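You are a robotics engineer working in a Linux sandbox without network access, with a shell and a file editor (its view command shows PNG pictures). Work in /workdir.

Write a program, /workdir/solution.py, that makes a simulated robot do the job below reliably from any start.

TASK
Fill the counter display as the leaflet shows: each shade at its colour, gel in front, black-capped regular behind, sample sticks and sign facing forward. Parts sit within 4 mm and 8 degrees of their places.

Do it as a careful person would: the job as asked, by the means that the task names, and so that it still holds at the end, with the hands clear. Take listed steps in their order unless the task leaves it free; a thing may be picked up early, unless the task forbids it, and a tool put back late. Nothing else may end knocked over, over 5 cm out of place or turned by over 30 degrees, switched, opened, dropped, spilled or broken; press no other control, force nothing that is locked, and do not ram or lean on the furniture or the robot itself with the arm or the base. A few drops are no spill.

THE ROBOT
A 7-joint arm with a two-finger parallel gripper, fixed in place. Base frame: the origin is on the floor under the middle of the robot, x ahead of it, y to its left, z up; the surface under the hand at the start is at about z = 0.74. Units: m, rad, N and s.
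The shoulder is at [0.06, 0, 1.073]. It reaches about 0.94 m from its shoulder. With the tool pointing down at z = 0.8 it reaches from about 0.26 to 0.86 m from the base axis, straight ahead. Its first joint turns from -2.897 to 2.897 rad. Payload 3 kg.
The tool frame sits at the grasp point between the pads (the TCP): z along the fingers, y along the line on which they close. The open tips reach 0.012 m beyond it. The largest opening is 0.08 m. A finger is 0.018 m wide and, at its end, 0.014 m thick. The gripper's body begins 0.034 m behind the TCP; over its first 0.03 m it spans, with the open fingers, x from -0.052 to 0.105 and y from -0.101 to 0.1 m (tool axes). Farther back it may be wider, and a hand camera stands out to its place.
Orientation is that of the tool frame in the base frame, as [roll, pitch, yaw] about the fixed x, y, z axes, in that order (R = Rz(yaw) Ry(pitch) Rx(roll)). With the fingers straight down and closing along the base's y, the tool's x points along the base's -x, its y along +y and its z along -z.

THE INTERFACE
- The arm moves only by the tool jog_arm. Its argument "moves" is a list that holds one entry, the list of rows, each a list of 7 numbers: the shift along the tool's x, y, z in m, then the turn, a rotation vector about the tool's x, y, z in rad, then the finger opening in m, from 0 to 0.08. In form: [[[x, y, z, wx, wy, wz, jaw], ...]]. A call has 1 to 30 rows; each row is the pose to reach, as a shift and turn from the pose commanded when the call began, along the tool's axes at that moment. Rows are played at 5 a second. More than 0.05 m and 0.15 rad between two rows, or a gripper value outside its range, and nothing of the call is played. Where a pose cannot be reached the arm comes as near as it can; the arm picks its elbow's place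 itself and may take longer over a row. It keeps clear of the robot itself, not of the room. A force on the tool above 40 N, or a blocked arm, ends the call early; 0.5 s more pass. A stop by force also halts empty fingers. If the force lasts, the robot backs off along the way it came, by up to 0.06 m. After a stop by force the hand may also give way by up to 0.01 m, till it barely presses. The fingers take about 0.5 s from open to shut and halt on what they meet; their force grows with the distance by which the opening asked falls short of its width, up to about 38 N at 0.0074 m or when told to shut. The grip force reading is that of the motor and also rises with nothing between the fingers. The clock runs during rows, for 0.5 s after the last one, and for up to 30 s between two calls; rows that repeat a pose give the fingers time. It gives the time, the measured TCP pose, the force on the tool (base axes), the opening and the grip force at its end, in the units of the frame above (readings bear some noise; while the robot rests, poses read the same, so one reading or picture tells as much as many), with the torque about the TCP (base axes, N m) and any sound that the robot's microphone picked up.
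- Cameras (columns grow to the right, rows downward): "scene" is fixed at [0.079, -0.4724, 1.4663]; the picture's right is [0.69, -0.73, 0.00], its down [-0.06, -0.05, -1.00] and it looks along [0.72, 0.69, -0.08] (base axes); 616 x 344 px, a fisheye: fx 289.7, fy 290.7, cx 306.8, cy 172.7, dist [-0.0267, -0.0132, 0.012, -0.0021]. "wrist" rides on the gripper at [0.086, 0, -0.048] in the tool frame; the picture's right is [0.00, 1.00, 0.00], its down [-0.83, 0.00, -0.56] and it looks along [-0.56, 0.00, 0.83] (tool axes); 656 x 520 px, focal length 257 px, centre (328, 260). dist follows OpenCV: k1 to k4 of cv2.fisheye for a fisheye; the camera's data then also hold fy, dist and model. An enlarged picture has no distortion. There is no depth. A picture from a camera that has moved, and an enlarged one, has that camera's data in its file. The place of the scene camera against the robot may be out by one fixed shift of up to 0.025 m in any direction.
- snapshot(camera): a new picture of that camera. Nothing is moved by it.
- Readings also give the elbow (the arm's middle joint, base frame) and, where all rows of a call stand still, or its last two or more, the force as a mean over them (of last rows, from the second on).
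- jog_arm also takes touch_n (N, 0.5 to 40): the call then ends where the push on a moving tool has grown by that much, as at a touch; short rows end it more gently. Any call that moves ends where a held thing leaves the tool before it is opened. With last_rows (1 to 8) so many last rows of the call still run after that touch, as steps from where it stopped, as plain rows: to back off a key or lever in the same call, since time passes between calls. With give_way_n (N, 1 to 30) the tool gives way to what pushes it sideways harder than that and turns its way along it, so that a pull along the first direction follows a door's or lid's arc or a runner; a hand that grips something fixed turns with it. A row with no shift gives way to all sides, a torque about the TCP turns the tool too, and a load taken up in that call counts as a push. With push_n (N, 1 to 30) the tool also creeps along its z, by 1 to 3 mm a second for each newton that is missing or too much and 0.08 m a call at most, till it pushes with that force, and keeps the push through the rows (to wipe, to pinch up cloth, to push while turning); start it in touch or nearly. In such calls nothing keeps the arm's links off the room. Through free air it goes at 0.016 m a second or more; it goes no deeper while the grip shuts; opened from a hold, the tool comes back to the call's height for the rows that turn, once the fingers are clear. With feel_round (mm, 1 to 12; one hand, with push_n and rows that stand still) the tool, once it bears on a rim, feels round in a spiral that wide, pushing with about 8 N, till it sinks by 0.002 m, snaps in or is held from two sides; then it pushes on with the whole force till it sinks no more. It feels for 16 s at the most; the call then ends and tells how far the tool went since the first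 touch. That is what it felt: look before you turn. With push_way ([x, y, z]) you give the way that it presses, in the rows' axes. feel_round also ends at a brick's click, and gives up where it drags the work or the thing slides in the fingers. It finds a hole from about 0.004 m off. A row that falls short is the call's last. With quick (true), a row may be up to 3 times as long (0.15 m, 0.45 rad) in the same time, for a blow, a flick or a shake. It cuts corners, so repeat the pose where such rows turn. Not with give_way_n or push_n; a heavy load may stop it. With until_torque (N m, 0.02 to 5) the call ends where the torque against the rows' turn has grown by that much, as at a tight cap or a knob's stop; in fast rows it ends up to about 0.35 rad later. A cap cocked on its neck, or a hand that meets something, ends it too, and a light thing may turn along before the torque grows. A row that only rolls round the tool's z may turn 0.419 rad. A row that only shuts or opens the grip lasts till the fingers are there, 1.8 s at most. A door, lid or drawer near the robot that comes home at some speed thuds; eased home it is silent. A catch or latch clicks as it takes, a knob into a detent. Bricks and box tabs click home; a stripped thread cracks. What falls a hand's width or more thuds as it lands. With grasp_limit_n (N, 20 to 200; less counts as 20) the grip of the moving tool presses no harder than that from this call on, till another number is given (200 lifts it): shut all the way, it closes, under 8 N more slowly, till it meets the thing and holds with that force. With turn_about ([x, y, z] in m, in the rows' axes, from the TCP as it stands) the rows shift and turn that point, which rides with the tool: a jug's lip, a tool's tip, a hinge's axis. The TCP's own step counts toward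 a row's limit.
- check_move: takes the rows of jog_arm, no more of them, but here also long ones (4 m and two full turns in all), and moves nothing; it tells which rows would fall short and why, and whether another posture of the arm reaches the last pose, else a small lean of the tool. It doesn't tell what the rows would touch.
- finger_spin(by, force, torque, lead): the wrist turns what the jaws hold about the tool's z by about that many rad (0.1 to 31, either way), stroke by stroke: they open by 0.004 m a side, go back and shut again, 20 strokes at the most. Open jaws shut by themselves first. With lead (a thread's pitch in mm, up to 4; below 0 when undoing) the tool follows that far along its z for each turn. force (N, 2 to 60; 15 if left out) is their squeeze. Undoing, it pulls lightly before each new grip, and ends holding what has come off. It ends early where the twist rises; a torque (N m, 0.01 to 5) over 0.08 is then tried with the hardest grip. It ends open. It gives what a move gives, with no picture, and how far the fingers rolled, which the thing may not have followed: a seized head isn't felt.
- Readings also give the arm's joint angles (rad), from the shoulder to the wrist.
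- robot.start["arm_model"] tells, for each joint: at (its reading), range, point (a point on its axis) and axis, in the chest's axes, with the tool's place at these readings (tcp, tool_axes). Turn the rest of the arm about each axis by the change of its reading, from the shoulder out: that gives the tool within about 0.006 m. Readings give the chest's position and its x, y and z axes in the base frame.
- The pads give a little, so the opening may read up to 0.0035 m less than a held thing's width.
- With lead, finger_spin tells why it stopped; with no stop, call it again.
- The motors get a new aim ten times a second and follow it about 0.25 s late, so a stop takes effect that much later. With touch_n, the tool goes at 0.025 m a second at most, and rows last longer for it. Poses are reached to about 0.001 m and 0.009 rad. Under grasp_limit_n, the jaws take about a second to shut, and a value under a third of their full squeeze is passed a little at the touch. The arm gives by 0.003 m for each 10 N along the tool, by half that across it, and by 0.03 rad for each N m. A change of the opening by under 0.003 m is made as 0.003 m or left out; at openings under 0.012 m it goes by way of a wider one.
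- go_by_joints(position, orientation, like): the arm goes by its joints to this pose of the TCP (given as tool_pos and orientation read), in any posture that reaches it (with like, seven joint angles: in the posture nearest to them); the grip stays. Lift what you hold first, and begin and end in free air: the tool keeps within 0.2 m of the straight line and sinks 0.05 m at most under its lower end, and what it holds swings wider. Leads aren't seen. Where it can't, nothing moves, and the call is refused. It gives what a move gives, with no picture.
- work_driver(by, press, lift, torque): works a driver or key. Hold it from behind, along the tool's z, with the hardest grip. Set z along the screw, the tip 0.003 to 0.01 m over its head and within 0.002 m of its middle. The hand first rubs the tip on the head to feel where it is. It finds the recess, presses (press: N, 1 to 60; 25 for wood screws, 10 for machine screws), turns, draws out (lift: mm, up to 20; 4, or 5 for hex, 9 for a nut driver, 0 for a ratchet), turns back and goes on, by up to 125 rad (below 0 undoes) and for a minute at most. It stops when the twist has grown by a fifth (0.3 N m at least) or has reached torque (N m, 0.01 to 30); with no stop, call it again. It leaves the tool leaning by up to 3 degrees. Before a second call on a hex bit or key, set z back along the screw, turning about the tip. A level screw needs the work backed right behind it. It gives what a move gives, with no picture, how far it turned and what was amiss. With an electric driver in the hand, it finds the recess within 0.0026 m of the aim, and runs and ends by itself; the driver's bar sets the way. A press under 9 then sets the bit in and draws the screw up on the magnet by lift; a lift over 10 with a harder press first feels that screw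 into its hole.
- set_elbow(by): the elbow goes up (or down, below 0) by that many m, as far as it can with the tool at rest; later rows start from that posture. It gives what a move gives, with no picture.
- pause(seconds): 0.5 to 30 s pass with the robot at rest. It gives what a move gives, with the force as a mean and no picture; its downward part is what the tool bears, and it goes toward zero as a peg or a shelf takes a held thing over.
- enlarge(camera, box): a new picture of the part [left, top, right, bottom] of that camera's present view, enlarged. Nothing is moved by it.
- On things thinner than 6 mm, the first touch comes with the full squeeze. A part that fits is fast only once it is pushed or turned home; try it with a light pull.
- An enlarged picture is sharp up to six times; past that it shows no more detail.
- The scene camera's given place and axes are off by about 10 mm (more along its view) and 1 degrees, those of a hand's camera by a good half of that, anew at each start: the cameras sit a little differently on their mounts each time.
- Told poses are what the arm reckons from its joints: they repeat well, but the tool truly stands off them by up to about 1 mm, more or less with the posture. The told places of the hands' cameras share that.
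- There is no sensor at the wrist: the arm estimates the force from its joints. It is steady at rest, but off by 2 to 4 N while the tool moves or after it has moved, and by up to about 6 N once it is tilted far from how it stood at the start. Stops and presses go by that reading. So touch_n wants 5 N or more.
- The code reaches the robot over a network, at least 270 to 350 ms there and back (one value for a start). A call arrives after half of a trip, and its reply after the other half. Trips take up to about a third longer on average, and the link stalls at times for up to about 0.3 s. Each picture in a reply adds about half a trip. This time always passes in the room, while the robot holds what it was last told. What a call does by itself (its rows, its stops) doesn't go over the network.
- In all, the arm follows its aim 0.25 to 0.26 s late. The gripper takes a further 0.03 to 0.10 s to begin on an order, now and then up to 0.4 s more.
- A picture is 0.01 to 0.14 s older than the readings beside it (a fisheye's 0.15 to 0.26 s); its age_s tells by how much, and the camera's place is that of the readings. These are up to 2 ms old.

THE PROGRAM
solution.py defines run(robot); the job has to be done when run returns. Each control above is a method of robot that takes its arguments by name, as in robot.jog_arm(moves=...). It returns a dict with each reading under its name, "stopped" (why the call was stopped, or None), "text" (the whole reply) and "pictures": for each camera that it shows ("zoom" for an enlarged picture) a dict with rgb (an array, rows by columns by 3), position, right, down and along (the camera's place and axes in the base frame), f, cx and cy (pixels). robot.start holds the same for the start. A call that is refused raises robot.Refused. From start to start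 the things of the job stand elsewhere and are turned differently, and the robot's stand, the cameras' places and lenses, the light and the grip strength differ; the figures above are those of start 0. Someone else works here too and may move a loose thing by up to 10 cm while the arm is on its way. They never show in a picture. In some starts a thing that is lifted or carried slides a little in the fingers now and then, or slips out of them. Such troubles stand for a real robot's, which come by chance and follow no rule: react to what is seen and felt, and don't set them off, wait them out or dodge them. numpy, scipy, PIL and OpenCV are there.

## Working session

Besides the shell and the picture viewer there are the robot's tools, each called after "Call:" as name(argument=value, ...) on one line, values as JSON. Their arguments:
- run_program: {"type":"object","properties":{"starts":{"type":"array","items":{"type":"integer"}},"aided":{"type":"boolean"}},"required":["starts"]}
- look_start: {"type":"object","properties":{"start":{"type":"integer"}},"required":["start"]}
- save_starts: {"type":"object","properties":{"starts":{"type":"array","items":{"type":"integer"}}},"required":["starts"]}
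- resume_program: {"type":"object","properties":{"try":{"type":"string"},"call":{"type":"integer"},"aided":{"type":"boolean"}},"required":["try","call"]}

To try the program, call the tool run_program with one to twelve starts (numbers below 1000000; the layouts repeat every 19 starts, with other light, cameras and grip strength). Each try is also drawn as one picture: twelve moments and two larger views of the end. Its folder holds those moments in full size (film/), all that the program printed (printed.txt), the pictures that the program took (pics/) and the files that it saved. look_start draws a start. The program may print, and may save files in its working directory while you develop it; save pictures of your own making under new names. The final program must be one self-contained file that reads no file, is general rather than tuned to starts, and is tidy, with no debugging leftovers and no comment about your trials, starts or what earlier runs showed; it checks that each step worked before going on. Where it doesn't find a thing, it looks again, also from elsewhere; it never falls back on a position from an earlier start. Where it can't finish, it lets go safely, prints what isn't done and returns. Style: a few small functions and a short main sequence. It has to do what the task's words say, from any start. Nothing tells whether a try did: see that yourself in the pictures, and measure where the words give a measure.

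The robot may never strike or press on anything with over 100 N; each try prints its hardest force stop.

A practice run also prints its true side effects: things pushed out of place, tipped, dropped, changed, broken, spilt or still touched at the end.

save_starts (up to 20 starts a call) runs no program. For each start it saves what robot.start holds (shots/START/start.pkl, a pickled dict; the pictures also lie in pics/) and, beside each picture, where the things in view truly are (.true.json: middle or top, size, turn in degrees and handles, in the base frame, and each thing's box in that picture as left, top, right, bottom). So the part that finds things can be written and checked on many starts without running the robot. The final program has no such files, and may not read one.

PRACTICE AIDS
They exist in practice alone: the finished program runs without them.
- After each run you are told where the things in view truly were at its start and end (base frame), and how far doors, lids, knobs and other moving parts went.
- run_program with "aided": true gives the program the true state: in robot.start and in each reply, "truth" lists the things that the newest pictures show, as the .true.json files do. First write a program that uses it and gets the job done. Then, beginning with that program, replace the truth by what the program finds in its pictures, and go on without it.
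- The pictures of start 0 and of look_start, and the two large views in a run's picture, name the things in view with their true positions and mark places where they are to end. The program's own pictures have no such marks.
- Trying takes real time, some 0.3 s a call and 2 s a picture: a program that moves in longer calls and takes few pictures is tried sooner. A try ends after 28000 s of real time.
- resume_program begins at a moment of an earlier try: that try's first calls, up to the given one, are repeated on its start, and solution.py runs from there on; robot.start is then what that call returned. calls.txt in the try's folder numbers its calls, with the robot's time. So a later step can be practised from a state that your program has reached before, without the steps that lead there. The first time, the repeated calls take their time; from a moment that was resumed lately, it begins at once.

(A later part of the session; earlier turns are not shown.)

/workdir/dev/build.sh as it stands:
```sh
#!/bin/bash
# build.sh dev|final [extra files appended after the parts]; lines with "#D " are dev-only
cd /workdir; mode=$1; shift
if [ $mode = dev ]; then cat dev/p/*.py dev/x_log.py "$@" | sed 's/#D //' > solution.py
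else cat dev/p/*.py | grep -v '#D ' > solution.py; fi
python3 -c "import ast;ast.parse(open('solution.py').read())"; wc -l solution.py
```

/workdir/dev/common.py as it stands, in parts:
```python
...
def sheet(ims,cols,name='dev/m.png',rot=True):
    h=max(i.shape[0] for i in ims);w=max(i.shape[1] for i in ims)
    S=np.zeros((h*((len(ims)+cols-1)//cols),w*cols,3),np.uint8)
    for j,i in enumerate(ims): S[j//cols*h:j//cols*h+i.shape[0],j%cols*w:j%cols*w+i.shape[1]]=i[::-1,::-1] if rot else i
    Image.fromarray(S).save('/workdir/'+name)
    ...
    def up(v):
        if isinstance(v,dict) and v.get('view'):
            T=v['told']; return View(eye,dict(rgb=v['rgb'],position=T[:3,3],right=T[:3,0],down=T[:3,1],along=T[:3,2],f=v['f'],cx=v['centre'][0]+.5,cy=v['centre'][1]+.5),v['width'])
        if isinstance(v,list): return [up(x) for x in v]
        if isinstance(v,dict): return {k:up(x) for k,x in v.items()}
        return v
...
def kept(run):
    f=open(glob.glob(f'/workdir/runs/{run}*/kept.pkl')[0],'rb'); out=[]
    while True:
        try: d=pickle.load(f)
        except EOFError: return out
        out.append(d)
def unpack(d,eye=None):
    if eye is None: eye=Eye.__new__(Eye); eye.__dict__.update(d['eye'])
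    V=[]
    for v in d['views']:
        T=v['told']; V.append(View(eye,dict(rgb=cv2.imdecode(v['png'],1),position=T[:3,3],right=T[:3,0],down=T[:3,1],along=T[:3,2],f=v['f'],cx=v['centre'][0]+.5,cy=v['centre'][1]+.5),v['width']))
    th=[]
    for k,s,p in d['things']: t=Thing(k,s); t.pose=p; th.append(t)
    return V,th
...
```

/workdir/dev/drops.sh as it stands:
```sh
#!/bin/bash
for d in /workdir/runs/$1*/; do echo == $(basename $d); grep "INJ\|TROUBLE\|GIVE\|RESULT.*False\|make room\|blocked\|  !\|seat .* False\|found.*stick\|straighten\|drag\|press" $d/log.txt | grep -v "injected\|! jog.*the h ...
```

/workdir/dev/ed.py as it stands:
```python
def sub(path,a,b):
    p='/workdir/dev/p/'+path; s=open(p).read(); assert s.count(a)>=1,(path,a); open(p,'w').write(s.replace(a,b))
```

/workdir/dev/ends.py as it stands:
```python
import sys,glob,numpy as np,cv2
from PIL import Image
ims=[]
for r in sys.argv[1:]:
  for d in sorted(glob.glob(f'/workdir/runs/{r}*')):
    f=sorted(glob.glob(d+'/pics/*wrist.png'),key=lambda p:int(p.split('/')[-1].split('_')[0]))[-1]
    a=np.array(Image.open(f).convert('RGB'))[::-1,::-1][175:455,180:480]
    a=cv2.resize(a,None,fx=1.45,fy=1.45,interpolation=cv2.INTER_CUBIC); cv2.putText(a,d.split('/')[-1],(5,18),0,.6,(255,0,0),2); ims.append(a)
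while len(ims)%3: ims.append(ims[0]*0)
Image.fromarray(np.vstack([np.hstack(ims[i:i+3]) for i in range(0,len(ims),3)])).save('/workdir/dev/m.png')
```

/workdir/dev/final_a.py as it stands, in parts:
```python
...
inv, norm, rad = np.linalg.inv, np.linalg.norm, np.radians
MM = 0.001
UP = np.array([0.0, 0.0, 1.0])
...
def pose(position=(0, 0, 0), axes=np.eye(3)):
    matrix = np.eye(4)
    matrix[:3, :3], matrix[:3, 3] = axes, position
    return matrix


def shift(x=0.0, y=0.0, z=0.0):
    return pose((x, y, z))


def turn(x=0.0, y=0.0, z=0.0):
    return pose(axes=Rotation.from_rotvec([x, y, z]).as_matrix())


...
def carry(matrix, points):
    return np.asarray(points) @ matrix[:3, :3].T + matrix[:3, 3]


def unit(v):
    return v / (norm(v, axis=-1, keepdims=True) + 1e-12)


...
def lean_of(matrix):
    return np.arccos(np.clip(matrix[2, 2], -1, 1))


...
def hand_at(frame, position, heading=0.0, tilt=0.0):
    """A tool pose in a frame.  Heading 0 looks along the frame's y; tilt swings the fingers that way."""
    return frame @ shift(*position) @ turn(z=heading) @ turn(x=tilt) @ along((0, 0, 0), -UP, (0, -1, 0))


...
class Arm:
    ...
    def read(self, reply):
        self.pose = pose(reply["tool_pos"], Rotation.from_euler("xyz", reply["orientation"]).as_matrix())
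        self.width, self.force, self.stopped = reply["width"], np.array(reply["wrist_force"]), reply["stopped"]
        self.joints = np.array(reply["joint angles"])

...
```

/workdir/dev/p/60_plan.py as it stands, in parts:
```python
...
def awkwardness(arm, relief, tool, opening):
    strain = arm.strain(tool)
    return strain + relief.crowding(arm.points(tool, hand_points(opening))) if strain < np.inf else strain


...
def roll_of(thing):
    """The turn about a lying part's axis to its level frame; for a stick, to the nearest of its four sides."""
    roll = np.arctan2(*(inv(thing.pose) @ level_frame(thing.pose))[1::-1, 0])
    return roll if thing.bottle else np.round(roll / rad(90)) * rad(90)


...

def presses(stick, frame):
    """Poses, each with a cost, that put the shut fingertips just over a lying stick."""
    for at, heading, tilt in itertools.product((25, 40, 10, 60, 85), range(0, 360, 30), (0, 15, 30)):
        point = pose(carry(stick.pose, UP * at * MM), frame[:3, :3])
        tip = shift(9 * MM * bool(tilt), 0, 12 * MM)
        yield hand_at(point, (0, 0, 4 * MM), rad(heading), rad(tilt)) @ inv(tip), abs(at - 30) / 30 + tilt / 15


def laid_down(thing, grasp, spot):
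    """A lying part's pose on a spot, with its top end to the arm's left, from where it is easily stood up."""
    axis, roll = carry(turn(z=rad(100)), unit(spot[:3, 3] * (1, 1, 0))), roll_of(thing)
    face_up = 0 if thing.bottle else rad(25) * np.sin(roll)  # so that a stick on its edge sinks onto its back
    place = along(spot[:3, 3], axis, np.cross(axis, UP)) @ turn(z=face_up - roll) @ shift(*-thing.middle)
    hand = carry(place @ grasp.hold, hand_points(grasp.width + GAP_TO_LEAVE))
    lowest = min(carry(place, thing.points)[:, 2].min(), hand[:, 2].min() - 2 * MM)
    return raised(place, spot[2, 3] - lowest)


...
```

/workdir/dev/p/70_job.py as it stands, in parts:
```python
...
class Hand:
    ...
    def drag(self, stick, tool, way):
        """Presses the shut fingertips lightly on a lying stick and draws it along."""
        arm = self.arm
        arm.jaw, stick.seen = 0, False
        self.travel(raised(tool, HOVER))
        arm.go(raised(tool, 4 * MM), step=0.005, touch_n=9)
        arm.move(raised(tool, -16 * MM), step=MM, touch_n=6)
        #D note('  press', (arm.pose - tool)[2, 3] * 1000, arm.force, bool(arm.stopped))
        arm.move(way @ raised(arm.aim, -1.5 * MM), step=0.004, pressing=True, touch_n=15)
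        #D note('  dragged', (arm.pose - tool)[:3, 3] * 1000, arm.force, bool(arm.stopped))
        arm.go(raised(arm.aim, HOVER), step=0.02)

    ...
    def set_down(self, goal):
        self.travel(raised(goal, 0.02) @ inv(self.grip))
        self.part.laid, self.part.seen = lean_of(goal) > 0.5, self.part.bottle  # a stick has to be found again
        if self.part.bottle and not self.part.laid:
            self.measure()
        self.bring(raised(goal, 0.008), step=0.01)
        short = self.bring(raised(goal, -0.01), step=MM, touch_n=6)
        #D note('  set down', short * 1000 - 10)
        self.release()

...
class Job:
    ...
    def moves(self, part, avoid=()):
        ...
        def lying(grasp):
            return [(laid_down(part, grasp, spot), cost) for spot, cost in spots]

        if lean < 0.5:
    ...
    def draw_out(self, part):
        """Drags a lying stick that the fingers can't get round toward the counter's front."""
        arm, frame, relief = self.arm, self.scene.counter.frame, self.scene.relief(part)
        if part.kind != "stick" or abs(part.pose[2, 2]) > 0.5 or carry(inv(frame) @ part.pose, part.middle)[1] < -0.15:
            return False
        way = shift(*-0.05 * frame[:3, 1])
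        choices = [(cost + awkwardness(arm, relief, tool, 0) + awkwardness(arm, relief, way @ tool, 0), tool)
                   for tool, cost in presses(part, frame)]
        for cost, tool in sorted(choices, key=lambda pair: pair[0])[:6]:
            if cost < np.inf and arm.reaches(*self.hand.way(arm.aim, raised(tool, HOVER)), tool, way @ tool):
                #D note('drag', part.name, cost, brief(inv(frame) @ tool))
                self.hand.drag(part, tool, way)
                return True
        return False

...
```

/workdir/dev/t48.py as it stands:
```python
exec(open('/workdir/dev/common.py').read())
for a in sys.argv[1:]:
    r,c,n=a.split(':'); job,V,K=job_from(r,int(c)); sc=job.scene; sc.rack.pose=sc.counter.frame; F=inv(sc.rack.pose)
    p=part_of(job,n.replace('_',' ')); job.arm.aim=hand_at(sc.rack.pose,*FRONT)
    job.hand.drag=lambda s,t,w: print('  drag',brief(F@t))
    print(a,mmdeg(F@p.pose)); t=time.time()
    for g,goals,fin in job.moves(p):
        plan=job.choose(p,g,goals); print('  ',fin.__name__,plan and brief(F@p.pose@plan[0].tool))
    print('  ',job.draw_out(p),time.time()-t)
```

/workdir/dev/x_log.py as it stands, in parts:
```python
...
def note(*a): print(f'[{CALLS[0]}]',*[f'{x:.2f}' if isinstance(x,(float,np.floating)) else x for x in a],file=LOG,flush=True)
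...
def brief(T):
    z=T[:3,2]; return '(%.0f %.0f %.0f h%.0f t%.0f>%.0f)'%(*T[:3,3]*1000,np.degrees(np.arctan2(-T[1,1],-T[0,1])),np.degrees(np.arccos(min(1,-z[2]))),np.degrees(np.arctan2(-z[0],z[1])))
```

```bash
cd /workdir/dev; cp -r p p_bak028; cat > /tmp/e.py <<'E'
exec(open('/workdir/dev/ed.py').read())
sub('60_plan.py','''def presses(stick, frame):
    """Poses, each with a cost, that put the shut fingertips just over a lying stick."""
    for at, heading, tilt in itertools.product((25, 40, 10, 60, 85), range(0, 360, 30), (0, 15, 30)):
        point = pose(carry(stick.pose, UP * at * MM), frame[:3, :3])
        tip = shift(9 * MM * bool(tilt), 0, 12 * MM)
        yield hand_at(point, (0, 0, 4 * MM), rad(heading), rad(tilt)) @ inv(tip), abs(at - 30) / 30 + tilt / 15


def laid_down(thing, grasp, spot):
    """A lying part's pose on a spot, with its top end to the arm's left, from where it is easily stood up."""
    axis, roll = carry(turn(z=rad(100)), unit(spot[:3, 3] * (1, 1, 0))), roll_of(thing)
''','''def drags(stick, display):
    """Ways to draw a lying stick to the front: the shut fingers' pose just over it, their motion, and a cost.

    Drawn off a step broadside, it may land on its edge, so there its far end is rather swung round.
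    """
    local = inv(display) @ stick.pose
    broadside = np.all(np.abs(carry(local, stick.middle)[:2]) < (0.158, 0.08)) and abs(local[0, 2]) > 0.9
    for at, heading, tilt in itertools.product((25, 40, 10, 60, 85), range(0, 360, 15), (0, 15, 30)):
        point = pose(carry(stick.pose, UP * at * MM), display[:3, :3])
        tool = hand_at(point, (0, 0, 4 * MM), rad(heading), rad(tilt)) @ shift(-9 * MM * bool(tilt), 0, -12 * MM)
        cost, side = abs(at - 30) / 30 + tilt / 15, np.sign((at - 50) * local[0, 2])
        yield tool, shift(*-0.05 * display[:3, 1]), cost + 8 * broadside
        for angle in (60, 45, 30) if broadside and abs(at - 50) > 20 else ():
            yield tool, point @ shift(y=-8 * MM) @ turn(z=side * rad(angle)) @ inv(point), cost + (60 - angle) / 15


def handy_axis(spot):
    """The way in which a part on this spot should point to be easily stood up: to the arm's left."""
    return carry(turn(z=rad(100)), unit(spot[:3, 3] * (1, 1, 0)))


def laid_down(thing, grasp, spot, yaw):
    """A lying part's pose on a spot, turned by yaw from the handy way."""
    axis, roll = carry(turn(z=rad(yaw)), handy_axis(spot)), roll_of(thing)
''')
sub('60_plan.py','hand[:, 2].min() - 2 * MM)','hand[:, 2].min() - 4 * MM)')
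sub('70_job.py','''            return [(laid_down(part, grasp, spot), cost) for spot, cost in spots]
''','''            return [(laid_down(part, grasp, spot, yaw), cost + 4 * bool(yaw) + abs(yaw) / 90)
                    for spot, cost in spots for yaw in ((0,) if part.bottle else (0, -45, -90, -135, 90))]
''')
sub('70_job.py','''        self.part.laid, self.part.seen = lean_of(goal) > 0.5, self.part.bottle  # a stick has to be found again
        if self.part.bottle and not self.part.laid:
''','''        self.part.laid = goal[:3, 2] @ handy_axis(goal) > 0.9
        self.part.seen = self.part.bottle  # a stick has to be found again
        if self.part.bottle and not self.part.laid:
''')
sub('70_job.py','''        way = shift(*-0.05 * frame[:3, 1])
        choices = [(cost + awkwardness(arm, relief, tool, 0) + awkwardness(arm, relief, way @ tool, 0), tool)
                   for tool, cost in presses(part, frame)]
        for cost, tool in sorted(choices, key=lambda pair: pair[0])[:6]:
''','''        choices = [(cost + awkwardness(arm, relief, tool, 0) + awkwardness(arm, relief, way @ tool, 0), tool, way)
                   for tool, way, cost in drags(part, self.scene.display.pose)]
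        for cost, tool, way in sorted(choices, key=lambda choice: choice[0])[:6]:
''')
sub('70_job.py',"#D note('drag', part.name, cost, brief(inv(frame) @ tool))","#D note('drag', part.name, cost, brief(inv(frame) @ tool), brief(inv(frame) @ way @ tool))")
sub('70_job.py',"step=0.004, pressing=True, touch_n=15)","step=0.004, angle=0.06, pressing=True, touch_n=15)")
E
python /tmp/e.py; sed -i "s/print('  drag',brief(F@t))/print('  drag',brief(F@t),brief(F@w@t))/; s/plan and brief(F@p.pose@plan\[0\].tool))/plan and (brief(F@p.pose@plan[0].tool),brief(F@plan[1]@plan[0].hold)))/" t48.py
python t48.py 028_start211:92:pink_stick 028_start223:456:orange_stick 028_start223:82:pink_stick 028_start211:403:green_stick
```

```text
028_start211:92:pink_stick [-109.05   43.02   59.63  -16.15    2.52   -8.98]
   insert None
   insert None
   set_down ('(-108 45 95 h171 t74>-9)', '(333 -248 15 h-123 t0>-6)')
   False 0.5785336494445801
028_start223:456:orange_stick [-64.57 -24.83  36.73 -59.11   1.14   2.18]
   insert None
   set_down ('(-64 24 75 h1 t16>8)', '(69 -195 17 h63 t15>-116)')
   False 0.5556004047393799
028_start223:82:pink_stick [-31.43 -10.75  51.   -73.32 -65.92  64.77]
   insert None
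   set_down None
  drag (-56 -8 66 h-15 t0>-59) (-56 -16 66 h30 t0>-59)
   True 1.6579089164733887
028_start211:403:green_stick [-21.55 -62.85  31.16  61.51  75.9   79.54]
   set_down None
   set_down None
  drag (3 -58 48 h15 t0>17) (3 -66 48 h-45 t0>17)
   True 1.680546522140503
```

```bash
cd /workdir/dev; cat > /tmp/e.py <<'E'
exec(open('/workdir/dev/ed.py').read())
sub('70_job.py','''        if self.part.bottle and not self.part.laid:
''','''        if self.part.bottle and lean_of(goal) < 0.5:
''')
E
python /tmp/e.py; ./build.sh dev dev/x_drop3.py
```

```text
1506 solution.py
```

Call:
run_program(starts=[211,223], aided=true)

```text
start 211: the program ran to its end; ended at 2170 s after 896 calls; force stops 0; side effects: none; picture: runs/029_start211/film.png
truly, at the start (base frame, m): stepped counter display middle [0.541, 0.413, 0.774], turned -45.0 degrees; pink gel tester middle [0.636, 0.209, 0.787], turned -151.0 degrees; pink regular tester middle [0.442, 0.605, 0.79], turned -45.0 degrees; pink sample stick middle [0.803, 0.353, 0.798], turned -45.0 degrees; orange gel tester middle [0.795, 0.169, 0.779], turned -135.0 degrees; orange regular tester middle [0.351, 0.603, 0.79], turned -11.0 degrees; orange sample stick middle [0.48, 0.675, 0.798], turned -45.0 degrees; yellow gel tester middle [0.334, 0.429, 0.779], turned 165.0 degrees; yellow regular tester middle [0.722, 0.108, 0.782], turned -11.0 degrees; yellow sample stick middle [0.833, 0.322, 0.798], turned -45.0 degrees; green gel tester middle [0.336, 0.71, 0.761], turned -131.0 degrees; green regular tester middle [0.831, 0.207, 0.782], turned -30.0 degrees; green sample stick middle [0.511, 0.645, 0.798], turned -45.0 degrees; blue gel tester middle [0.396, 0.559, 0.787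], turned -62.0 degrees; blue regular tester middle [0.732, 0.315, 0.79], turned -28.0 degrees; blue sample stick middle [0.45, 0.706, 0.798], turned -45.0 degrees
truly, at the end (base frame, m): stepped counter display middle [0.541, 0.413, 0.774], turned -45.0 degrees; pink gel tester middle [0.637, 0.209, 0.787], turned -151.0 degrees; pink regular tester middle [0.442, 0.605, 0.79], turned -45.0 degrees; pink sample stick middle [0.487, 0.515, 0.834], turned -45.0 degrees; orange gel tester middle [0.795, 0.169, 0.779], turned -135.0 degrees; orange regular tester middle [0.352, 0.603, 0.79], turned -11.0 degrees; orange sample stick middle [0.515, 0.48, 0.834], turned -45.0 degrees; yellow gel tester middle [0.334, 0.429, 0.779], turned 165.0 degrees; yellow sample stick middle [0.549, 0.452, 0.834], turned -45.0 degrees; green gel tester middle [0.336, 0.71, 0.761], turned -131.0 degrees; green regular tester middle [0.831, 0.207, 0.782], turned -30.0 degrees; green sample stick middle [0.58, 0.421, 0.834], turned -45.0 degrees; blue gel tester middle [0.396, 0.559, 0.787], turned -62.0 degrees; blue regular tester middle [0.732, 0.315, 0.79], turned -28.0 degrees; blue sample stick middle [0.612, 0.39, 0.834], turned -45.0 degrees; purple gel tester middle [0.321, 0.541, 0.787], turned -54.0 degrees
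pink stick: the arm was stopped (injected)
orange stick: the arm was stopped (injected)
orange stick: the orange stick does not go in
yellow stick: the arm was stopped (injected)
green stick: the arm was stopped (injected)
green stick: the green stick does not go in
green stick: the fingers missed the green stick
blue stick: the arm was stopped (injected)
purple stick: the arm was stopped (injected)

start 223: the program ran to its end; ended at 1476 s after 568 calls; force stops 0; side effects: none; picture: runs/029_start223/film.png
truly, at the start (base frame, m): stepped counter display middle [0.24, 0.624, 0.774], turned 0.0 degrees; pink gel tester middle [0.433, 0.532, 0.787], turned -81.0 degrees; pink regular tester middle [0.035, 0.69, 0.79], turned 0.0 degrees; pink sample stick middle [0.468, 0.767, 0.798], turned 0.0 degrees; orange gel tester middle [0.608, 0.56, 0.779], turned 131.0 degrees; orange regular tester middle [-0.028, 0.625, 0.79], turned 34.0 degrees; orange sample stick middle [0.012, 0.767, 0.798], turned 0.0 degrees; yellow gel tester middle [0.029, 0.529, 0.787], turned -159.0 degrees; yellow regular tester middle [0.558, 0.481, 0.782], turned 30.0 degrees; yellow sample stick middle [0.511, 0.767, 0.798], turned 0.0 degrees; green gel tester middle [-0.043, 0.692, 0.787], turned -148.0 degrees; green regular tester middle [0.604, 0.688, 0.756], turned -89.0 degrees; green sample stick middle [0.055, 0.767, 0.798], turned 0.0 degrees; blue gel tester middle [0.079, 0.452, 0.755], turned 5.0 degrees; blue regular tester middle [0.445, 0.69, 0.79], turned 17.0 degrees; blue sample stick middle [-0.031, 0.767, 0.798], turned 0.0 degrees
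truly, at the end (base frame, m): stepped counter display middle [0.24, 0.624, 0.774], turned 0.0 degrees; pink gel tester middle [0.433, 0.532, 0.787], turned -81.0 degrees; orange gel tester middle [0.608, 0.56, 0.779], turned 131.0 degrees; orange sample stick middle [0.174, 0.653, 0.834], turned 0.0 degrees; yellow gel tester middle [0.029, 0.529, 0.787], turned -159.0 degrees; yellow regular tester middle [0.558, 0.481, 0.782], turned 30.0 degrees; yellow sample stick middle [0.219, 0.655, 0.834], turned 0.0 degrees; green regular tester middle [0.604, 0.688, 0.756], turned -89.0 degrees; green sample stick middle [0.262, 0.653, 0.834], turned 0.0 degrees; blue gel tester middle [0.079, 0.452, 0.755], turned 5.0 degrees; blue regular tester middle [0.445, 0.69, 0.79], turned 17.0 degrees; blue sample stick middle [0.306, 0.658, 0.834], turned 0.0 degrees; purple regular tester middle [0.477, 0.445, 0.782], turned 44.0 degrees; purple sample stick middle [0.35, 0.658, 0.834], turned 0.0 degrees; green header sign middle [0.24, 0.695, 0.854], turned 0.0 degrees; tester parts board middle [0.24, 0.665, 0.752], turned 0.0 degrees
pink stick: the arm was stopped (injected)
orange stick: the arm was stopped (injected)
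yellow stick: the arm was stopped (injected)
green stick: the arm was stopped (injected)
blue stick: the arm was stopped (injected)
blue stick: the arm was stopped (stopped in row 4: the held thing left the tool; the commanded pose is now the measured one)
purple stick: the arm was stopped (injected)
```

```bash
cd /workdir/dev; cp final_a.py ../solution.py; ./drops.sh 029_ | cut -c1-190 | head -150; python ends.py 029_
```

```text
== 029_start211
[79]   found pink stick 0.89 [-110.36   36.37   59.93  -19.73   -0.33   -2.77]
[174]   found orange stick 0.85 [-59.41 -83.45  51.12 -91.7   -0.25  -0.2 ]
[351] TROUBLE the orange stick does not go in
[438]   found yellow stick 0.87 [-24.02 -24.8   39.86 -62.23  -0.27  -0.74]
[542]   found green stick 0.92 [ 23.47 -36.32  62.46 -90.92   0.05  -0.08]
[708] TROUBLE the green stick does not go in
[749] TROUBLE the fingers missed the green stick
== 029_start223
[74]   found pink stick 0.56 [ -24.12  -52.17   38.91  130.57    2.64 -122.89]
[75] drag pink stick 0.97 (-49 -53 53 h-0 t0>-49) (-49 -61 53 h60 t0>-49)
[78]   press -8.23 [0.8 0.6 4.1] True
[79]   dragged [-1.31 -7.8  -8.13] [-0.7  2.8  7.5] False
[102]   found pink stick 0.92 [   1.39 -113.79    2.08  -64.03  -77.68   76.75]
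[197]   found orange stick 0.82 [-67.88  32.53  58.75 -21.65   0.48  -5.72]
[298]   found yellow stick 0.87 [-17.46 -83.88  11.15  88.17  38.09  35.87]
[477] TROUBLE the arm was stopped (stopped in row 4: the held thing left the tool; the commanded pose is 
```

View /workdir/dev/m.png

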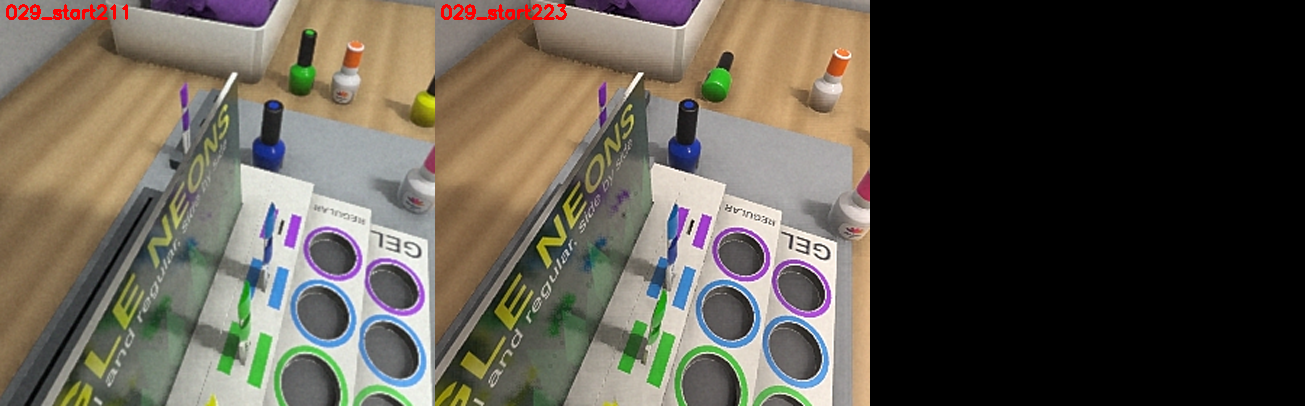

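```bash
cd /workdir; ls -l --time-style=full-iso runs/029_start211 runs/029_start223 | cut -c25-; ls -l --time-style=full-iso runs/029_start211/pics | sed -n '2p;$p'; ls -l --time-style=full-iso runs/029_start223/pics | sed -n '2p;$p'; grep -h RESULT runs/029_*/log.txt; uptime
```

```text
     18490 1970-01-01 00:00:00.000000000 +0000 calls.txt
      4096 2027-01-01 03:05:47.147180680 +0000 film
   1400420 1970-01-01 00:00:00.000000000 +0000 film.png
 115785878 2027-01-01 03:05:04.567178884 +0000 kept.pkl
     24617 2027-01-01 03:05:04.567178884 +0000 log.txt
     20480 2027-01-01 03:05:04.503183899 +0000 pics
       403 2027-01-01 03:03:22.176649849 +0000 printed.txt
     80054 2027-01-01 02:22:44.251860321 +0000 solution.py



    11640 1970-01-01 00:00:00.000000000 +0000 calls.txt
     4096 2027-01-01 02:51:06.867143552 +0000 film
  1288057 1970-01-01 00:00:00.000000000 +0000 film.png
 94024748 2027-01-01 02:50:34.547142188 +0000 kept.pkl
    15235 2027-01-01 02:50:34.547142188 +0000 log.txt
    16384 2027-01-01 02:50:34.482753652 +0000 pics
      390 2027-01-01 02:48:41.843767336 +0000 printed.txt
    80054 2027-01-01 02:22:41.837821984 +0000 solution.py
-rw-r--r-- 1 agent agent    273 1970-01-01 00:00:00.000000000 +0000 000_scene.json
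-rw-r--r-- 1 agent agent 511610 1970-01-01 00:00:00.000000000 +0000 962_zoom.png
-rw-r--r-- 1 agent agent    275 1970-01-01 00:00:00.000000000 +0000 000_scene.json
-rw-r--r-- 1 agent agent 500885 1970-01-01 00:00:00.000000000 +0000 627_zoom.png
[44] RESULT sign True
[139] RESULT pink stick True
[402] RESULT orange stick True
[507] RESULT yellow stick True
[794] RESULT green stick True
[847] RESULT blue stick True
[896] RESULT purple stick True
[39] RESULT sign True
[159] RESULT pink stick True
[260] RESULT orange stick True
[398] RESULT yellow stick True
[436] RESULT green stick True
[519] RESULT blue stick True
[568] RESULT purple stick True
 06:07:41 up 1 day,  2:32,  0 users,  load average: 0.08, 0.02, 0.00
```

```bash
cd /workdir; sed -n '/^\[174\]/,/^\[400\]/p' runs/029_start211/log.txt | cut -c1-170 | head -90
```

```text
[174]   display 0.87 [0.26 0.34 0.53]
[174]   seat sign True 0.74 [-0.04  2.85 -0.44] [-3.64  0.2   0.26]
[174]   seat pink stick True 0.79 [ 0.38 -2.35 -0.73] [ 3.04 -0.2  -0.  ]
[174]   found orange stick 0.85 [-59.41 -83.45  51.12 -91.7   -0.25  -0.2 ]
[174]   found yellow gel 0.60 [-156.44 -134.28   -0.34   -0.08    0.05    0.  ]
[174]   found green gel 0.74 [-316.94   64.74   16.01   62.8   -63.32  -74.1 ]
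[176] unwind [ 2.22  0.55 -1.69  2.1   0.59  1.19 -0.52]
[177]    to [ 0.95 -0.02 -0.25  2.12 -0.01  1.05 -0.08] [ 0.07  0.55 -0.44  0.19  0.22 -0.28]
[177] orange stick 0.30 take (-59 -71 52 h0 t2>-170) leave (352 -261 15 h57 t0>5)
[180]   look 0.90 [-0.81 -0.54 -1.8  -0.    0.36  0.02]
[184]   dip -1.10 [0.6 0.7 0. ] False
[186]   grip 11.20 [ 0.5  0.7 -0.1] [ 0.96  0.53 -0.14  2.14  0.14  0.51 -0.07]
[190]   set down -3.17
[214]   display 0.90 [-0.35 -0.04 -0.19]
[214]   seat sign True 0.82 [ 0.17  3.1  -0.17] [-3.45  0.05  0.22]
[214]   seat pink stick True 0.75 [ 0.33 -2.23 -0.73] [ 3.    0.01 -0.  ]
[214]   found orange stick 0.77 [ 358.84 -266.89    2.34  -78.83  -40.08   42.82]
[214]   found yellow gel 0.59 [-156.67 -134.59   -0.33   -0.11    0.08    0.  ]
[214]   found green gel 0.76 [-317.64   65.09   15.11   62.26  -61.35  -74.  ]
[214] orange stick 5.84 take (285 -213 18 h54 t36>-126) leave (-66 24 136 h0 t50>-0)
[218]   look 0.74 [-0.13  0.39 -1.83 -0.    0.33 -0.01]
[222]   dip -3.04 [ 0.1  1.  -1.4] True
[224]   grip 10.90 [-0.3  1.3 -2.4] [ 0.46  0.64 -0.23  2.11 -0.85  0.68 -0.7 ]
[228]   held 0.72 [-1.13  0.42  0.65 -0.04 -1.42 -0.  ]
[228]   foot [0.1  0.02 0.  ]
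[228]   display 0.97 [-0.11 -0.11 -0.13]
[230]   try end [-0.3   0.17 -2.93 -0.03  0.12 -0.08] [1.2 0.1 2.3]
[231]   bottom [ -0.51  -0.16 -10.63  -0.03   0.12  -0.08] [1.3 0.1 2.9]
[234]   try end [-0.08 -0.16 -3.04 -0.14 -0.16 -0.04] [0.6 0.2 2.2]
[235]   bottom [  0.36  -0.24 -11.03  -0.02  -0.35   0.03] [1.6 0.1 3.6]
[238]   try end [-0.64 -0.25 -2.63 -0.02  0.19 -0.05] [1.5 1.1 3.3]
[239]   bottom [ -0.29  -0.56 -10.82   0.03   0.15  -0.09] [1.7 0.6 2.4]
[242]   held 0.82 [ 0.1   0.34 -0.05 -0.16 -0.36  0.12]
[242]   foot [-0.05  0.09  0.01]
[242]   display 0.95 [-0.15  0.02 -0.04]
[244]   try end [-0.02 -0.12 -3.03 -0.13 -0.11  0.07] [1.2 1.8 2.4]
[245]   bottom [  0.62  -0.11 -10.51   0.04  -0.34   0.04] [1.2 0.4 2.6]
[248]   try end [-0.02  0.35 -1.81  0.04  0.24  0.06] [1.4 0.  1.4]
[249]   bottom [ -0.37   0.06 -11.09   0.15   0.16  -0.03] [0.4 0.9 3.1]
[252]   try end [ 0.05 -0.98 -3.15 -0.36 -0.07  0.11] [0.8 0.4 1.5]
[253]   bottom [ 0.32 -0.2  -9.91 -0.02 -0.11  0.07] [ 0.7 -1.   1.9]
[256]   held 0.81 [ 0.06  0.16 -0.04 -0.04  0.15  0.  ]
[256]   foot [0.02 0.09 0.01]
[256]   display 0.96 [ 0.11 -0.05 -0.1 ]
[258]   try end [-0.05  0.38 -3.05 -0.06  0.02 -0.4 ] [1.6 0.5 2.1]
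[259]   bottom [-0.43  0.51 -9.91  0.29 -0.02 -0.21] [1.1 0.5 2.9]
[262]   try end [ 0.03 -0.05 -2.96 -0.23  0.02  0.23] [ 2.  -0.2  1.8]
[263]   bottom [ -0.6    0.68 -10.22   0.17   0.02   0.12] [2.  0.1 2.6]
[266]   try end [ 0.26 -0.43  0.05 -0.12  0.05  0.16] [1.6 0.4 7.9]
[269]   held 0.81 [ 0.13  0.08 -0.06  0.   -0.02 -0.02]
[269]   foot [-0.09  0.06  0.01]
[269]   display 0.96 [ 0.09  0.13 -0.03]
[271]   try end [-0.51  0.32 -2.94  0.11  0.14  0.1 ] [0.6 0.2 1. ]
[272]   bottom [-0.48  0.04 -9.84  0.11  0.02  0.15] [ 1.1 -0.2  2.5]
[275]   try end [0.31 0.58 0.26 0.11 0.02 0.15] [1.1 0.3 9.1]
[278]   try end [-0.22  0.33 -2.94  0.11  0.02 -0.25] [ 0.9 -0.3  2.6]
[279]   bottom [-0.51  0.53 -9.03  0.22  0.02 -0.25] [1.2 0.  2.2]
[282]   held 0.78 [ 0.18  0.01 -0.25 -0.01  0.46 -0.  ]
[282]   foot [-0.1   0.06  0.01]
[282]   display 0.97 [-0.05 -0.32 -0.05]
[284]   try end [-0.02  0.59 -0.27  0.19 -0.07  0.07] [1.4 1.1 7.6]
[287]   try end [-0.22  0.72 -0.17  0.19  0.    0.16] [1.7 0.8 8.3]
[290]   try end [ 0.63  0.19 -0.17  0.19 -0.15 -0.3 ] [1.3 0.1 7.9]
[293]   held 0.78 [ 0.11 -0.12 -0.32  0.11  0.62 -0.12]
[293]   foot [0.01 0.05 0.  ]
[293]   display 0.96 [0.02 0.35 0.07]
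[295]   try end [-0.24  0.34 -2.94 -0.07 -0.01  0.19] [0.  0.4 1. ]
[296]   bottom [ 0.22  0.23 -9.24 -0.01 -0.16  0.07] [1.2 0.2 3. ]
[299]   try end [-0.62 -0.19 -2.63 -0.01  0.23 -0.29] [2.1 1.  1.6]
[300]   bottom [-0.84 -0.23 -9.9   0.28  0.3  -0.03] [ 1.4 -0.4  3.1]
[303]   try end [ 0.43  0.34 -3.22  0.11 -0.23 -0.13] [1.8 1.3 2.3]
[304]   bottom [  0.17  -0.29 -10.02   0.1   -0.12  -0.11] [1.7 0.7 1.2]
[307]   held 0.80 [ 0.05  0.1   0.03  0.   -0.54 -0.03]
[307]   foot [-0.03  0.09  0.01]
[307]   display 0.97 [-0.14 -0.25 -0.05]
[309]   try end [-0.22  0.69  0.07  0.06  0.03  0.09] [0.7 0.7 6.9]
[312]   try end [ 0.04  1.38 -0.31  0.29 -0.12 -0.09] [-0.1 -0.1  6.6]
[315]   try end [-0.32  0.34 -3.13  0.    0.23  0.02] [0.3 0.5 2.1]
[316]   bottom [-0.17 -0.06 -8.33  0.06 -0.    0.04] [1.4 0.1 3.3]
[319]   held 0.83 [ 0.19  0.09 -0.33 -0.04  0.64  0.02]
[319]   foot [-0.03  0.06  0.  ]
[319]   display 0.96 [ 0.12  0.01 -0.02]
[321]   try end [-0.23  0.64 -0.1   0.37  0.17  0.05] [1.5 0.7 9.1]
[324]   try end [ 0.33  0.42 -0.15 -0.03 -0.16 -0.11] [ 1.8 -0.1  7.1]
[327]   try end [-0.57  0.73 -0.3   0.37  0.17 -0.06] [1.2 1.4 9.4]
[330]   held 0.78 [ 0.3  -0.08 -0.48  0.07  0.67 -0.09]
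[330]   foot [-0.03  0.06  0.  ]
[330]   display 0.96 [0.14 0.22 0.08]
[332]   try end [-0.32  0.97 -0.44  0.13 -0.04 -0.05] [0.9 0.8 7.9]
[335]   try end [ 0.03  0.27 -0.43  0.24 -0.11 -0.08] [1.4 1.  8.5]
```

```bash
cd /workdir; sed -n '/^\[351\]/,/^\[402\]/p' runs/029_start211/log.txt | grep -v "found\|seat\|display" | cut -c1-150 | head -30; echo ....; sed -n '/^\[542\]/,/^\[794\]/p' runs/029_start211/log.txt | grep -v "found\|seat\|display\|foot\|try end" | cut -c1-150 | head -70; grep -h "bottom" runs/028_start*/log.txt runs/029_start223/log.txt runs/022_start201/log.txt | awk '{gsub(/[\[\]]/," "); printf "%s ", $5}'; sed -n '229,233p' runs/029_start211/calls.txt
```

```text
[351] TROUBLE the orange stick does not go in
[357]   set down 2.71
[382] orange stick 6.16 take (287 -213 17 h54 t37>-126) leave (-66 21 136 h-0 t50>-0)
[386]   look 0.81 [-0.    0.27 -2.09 -0.    0.26  0.  ]
[390]   dip -2.49 [-0.3  1.4  0.7] True
[392]   grip 10.90 [-0.6  1.8 -1.2] [-0.07  0.67  0.33  2.06 -1.19  0.95 -0.54]
[396]   held 0.84 [-1.34  0.55 -0.65 -0.19 -1.24  0.12]
[396]   foot [0.04 0.07 0.01]
[398]   try end [-0.24 -0.26 -3.24 -0.15  0.08  0.  ] [1.  0.8 2.7]
[399]   bottom [ -0.17  -0.73 -15.84  -0.15   0.08   0.  ] [2.  1.1 2.6]
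....
[544] unwind [ 2.3   0.33 -1.69  2.12  0.36  1.09 -0.36]
[545]    to [ 0.98 -0.02 -0.28  2.12 -0.01  1.05 -0.08] [ 0.    0.34  0.06  0.07  0.22 -0.11]
[545] green stick 0.85 take (23 -24 65 h-0 t1>-179) leave (352 -261 15 h57 t0>5)
[548]   look 0.85 [-0.26 -0.26 -1.28 -0.02 -0.18  0.03]
[552]   dip -1.98 [0.  0.6 1.1] False
[554]   grip 11.20 [ 0.  -0.6  0.1] [ 0.88  0.61 -0.21  1.96  0.19  0.6  -0.24]
[558]   set down -2.38
[582] green stick 5.93 take (284 -217 18 h57 t36>-123) leave (22 23 136 h-0 t50>0)
[586]   look 0.76 [-0.01  0.26 -1.59 -0.    0.3  -0.01]
[590]   dip -3.48 [ 0.1  1.4 -0.8] True
[592]   grip 10.90 [-1.9  1.7 -2.1] [ 0.63  0.66 -0.4   2.15 -0.76  0.58 -0.78]
[596]   held 0.79 [-1.4   0.56 -0.08 -0.17 -1.37  0.12]
[607]   held 0.77 [ 0.17  0.13 -0.51  0.01  1.15 -0.04]
[616]   bottom [  0.1   -0.12 -10.26   0.09   0.02   0.04] [1.  0.9 2.7]
[619]   held 0.79 [-0.07  0.12 -0.02 -0.   -0.17 -0.02]
[630]   held 0.81 [ 0.17 -0.01 -0.29  0.07  0.56 -0.1 ]
[641]   held 0.79 [ 0.24 -0.03 -0.41  0.04  0.61 -0.05]
[650]   bottom [-0.12  0.2  -8.85  0.11 -0.19  0.1 ] [0.9 1.9 2. ]
[653]   held 0.81 [-0.12  0.25  0.03 -0.13  0.33  0.11]
[664]   held 0.78 [ 0.2  -0.15 -0.29  0.06  0.33 -0.07]
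[673]   bottom [-0.31  0.73 -8.35  0.31  0.02 -0.26] [ 1.1 -0.4  1.9]
[676]   held 0.79 [-0.14  0.    0.04  0.02  0.57 -0.04]
[687]   held 0.75 [-0.05 -0.04 -0.15  0.04  0.81 -0.06]
[696]   bottom [ 0.05  0.16 -8.44 -0.1  -0.1  -0.06] [1.  1.2 3.1]
[699]   held 0.82 [ 0.06  0.12 -0.61 -0.08  0.3   0.08]
[708] TROUBLE the green stick does not go in
[714]   set down 2.31
[739] green stick 6.20 take (286 -216 19 h57 t38>-123) leave (22 18 136 h-0 t50>0)
[743]   look 0.82 [-0.08  0.14 -1.43 -0.    0.21  0.01]
[747]   dip 2.11 [-1.1  1.4 -0.8] True
[749]   grip 0.00 [-0.7  1.9 -2.1] [ 0.69  0.66 -0.45  2.15 -0.75  0.59 -0.78]
[749] TROUBLE the fingers missed the green stick
[774] green stick 2.87 take (286 -216 17 h57 t49>-123) leave (22 19 136 h-0 t40>0)
[778]   look 0.85 [-0.01 -0.21 -0.63  0.    0.11  0.01]
[782]   dip -3.17 [-1.2  1.5 -0.5] True
[784]   grip 11.00 [-0.9  1.2 -0.8] [ 0.74  0.73 -0.44  2.08 -0.87  0.76 -0.64]
[788]   held 0.85 [-0.81  0.46  0.05 -0.19 -1.14  0.07]
[791]   bottom [ -0.17   0.52 -15.92  -0.01  -0.15   0.05] [1.7 0.  2.3]
-15.48 -15.2 -15.72 -15.47 -15.59 -15.46 -15.18 -15. -15.14 -14.83 -15.59 -15.25 -14.97 -15.59 -15.51 -15.75 -15.75 -15.7 -15.43 -11.64 -11.21 -11.39 -11.66 -12.27 -12.16 -11.55 -11.4 -11.26 -11.67 -11.25 -11.45 229 601.1 s jog_arm
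230 603.8 s jog_arm
231 607.2 s jog_arm
232 609.3 s jog_arm
233 610.7 s jog_arm
```

```bash
cd /workdir/dev; cat > t60.py <<'E'
exec(open('/workdir/dev/common.py').read())
K=kept('029_start211'); ims=[]
for c in (228,242,330):
    d=[d for d in K if d['tag']=='held' and d['call']==c][0]; V,th=unpack(d); ims.append(V[0].raw)
for d in K:
    if d['tag']=='trouble': ims.append(unpack(d)[0][0].raw)
sheet(ims[:6],3)
E
python t60.py
```

```text
(no output)
```

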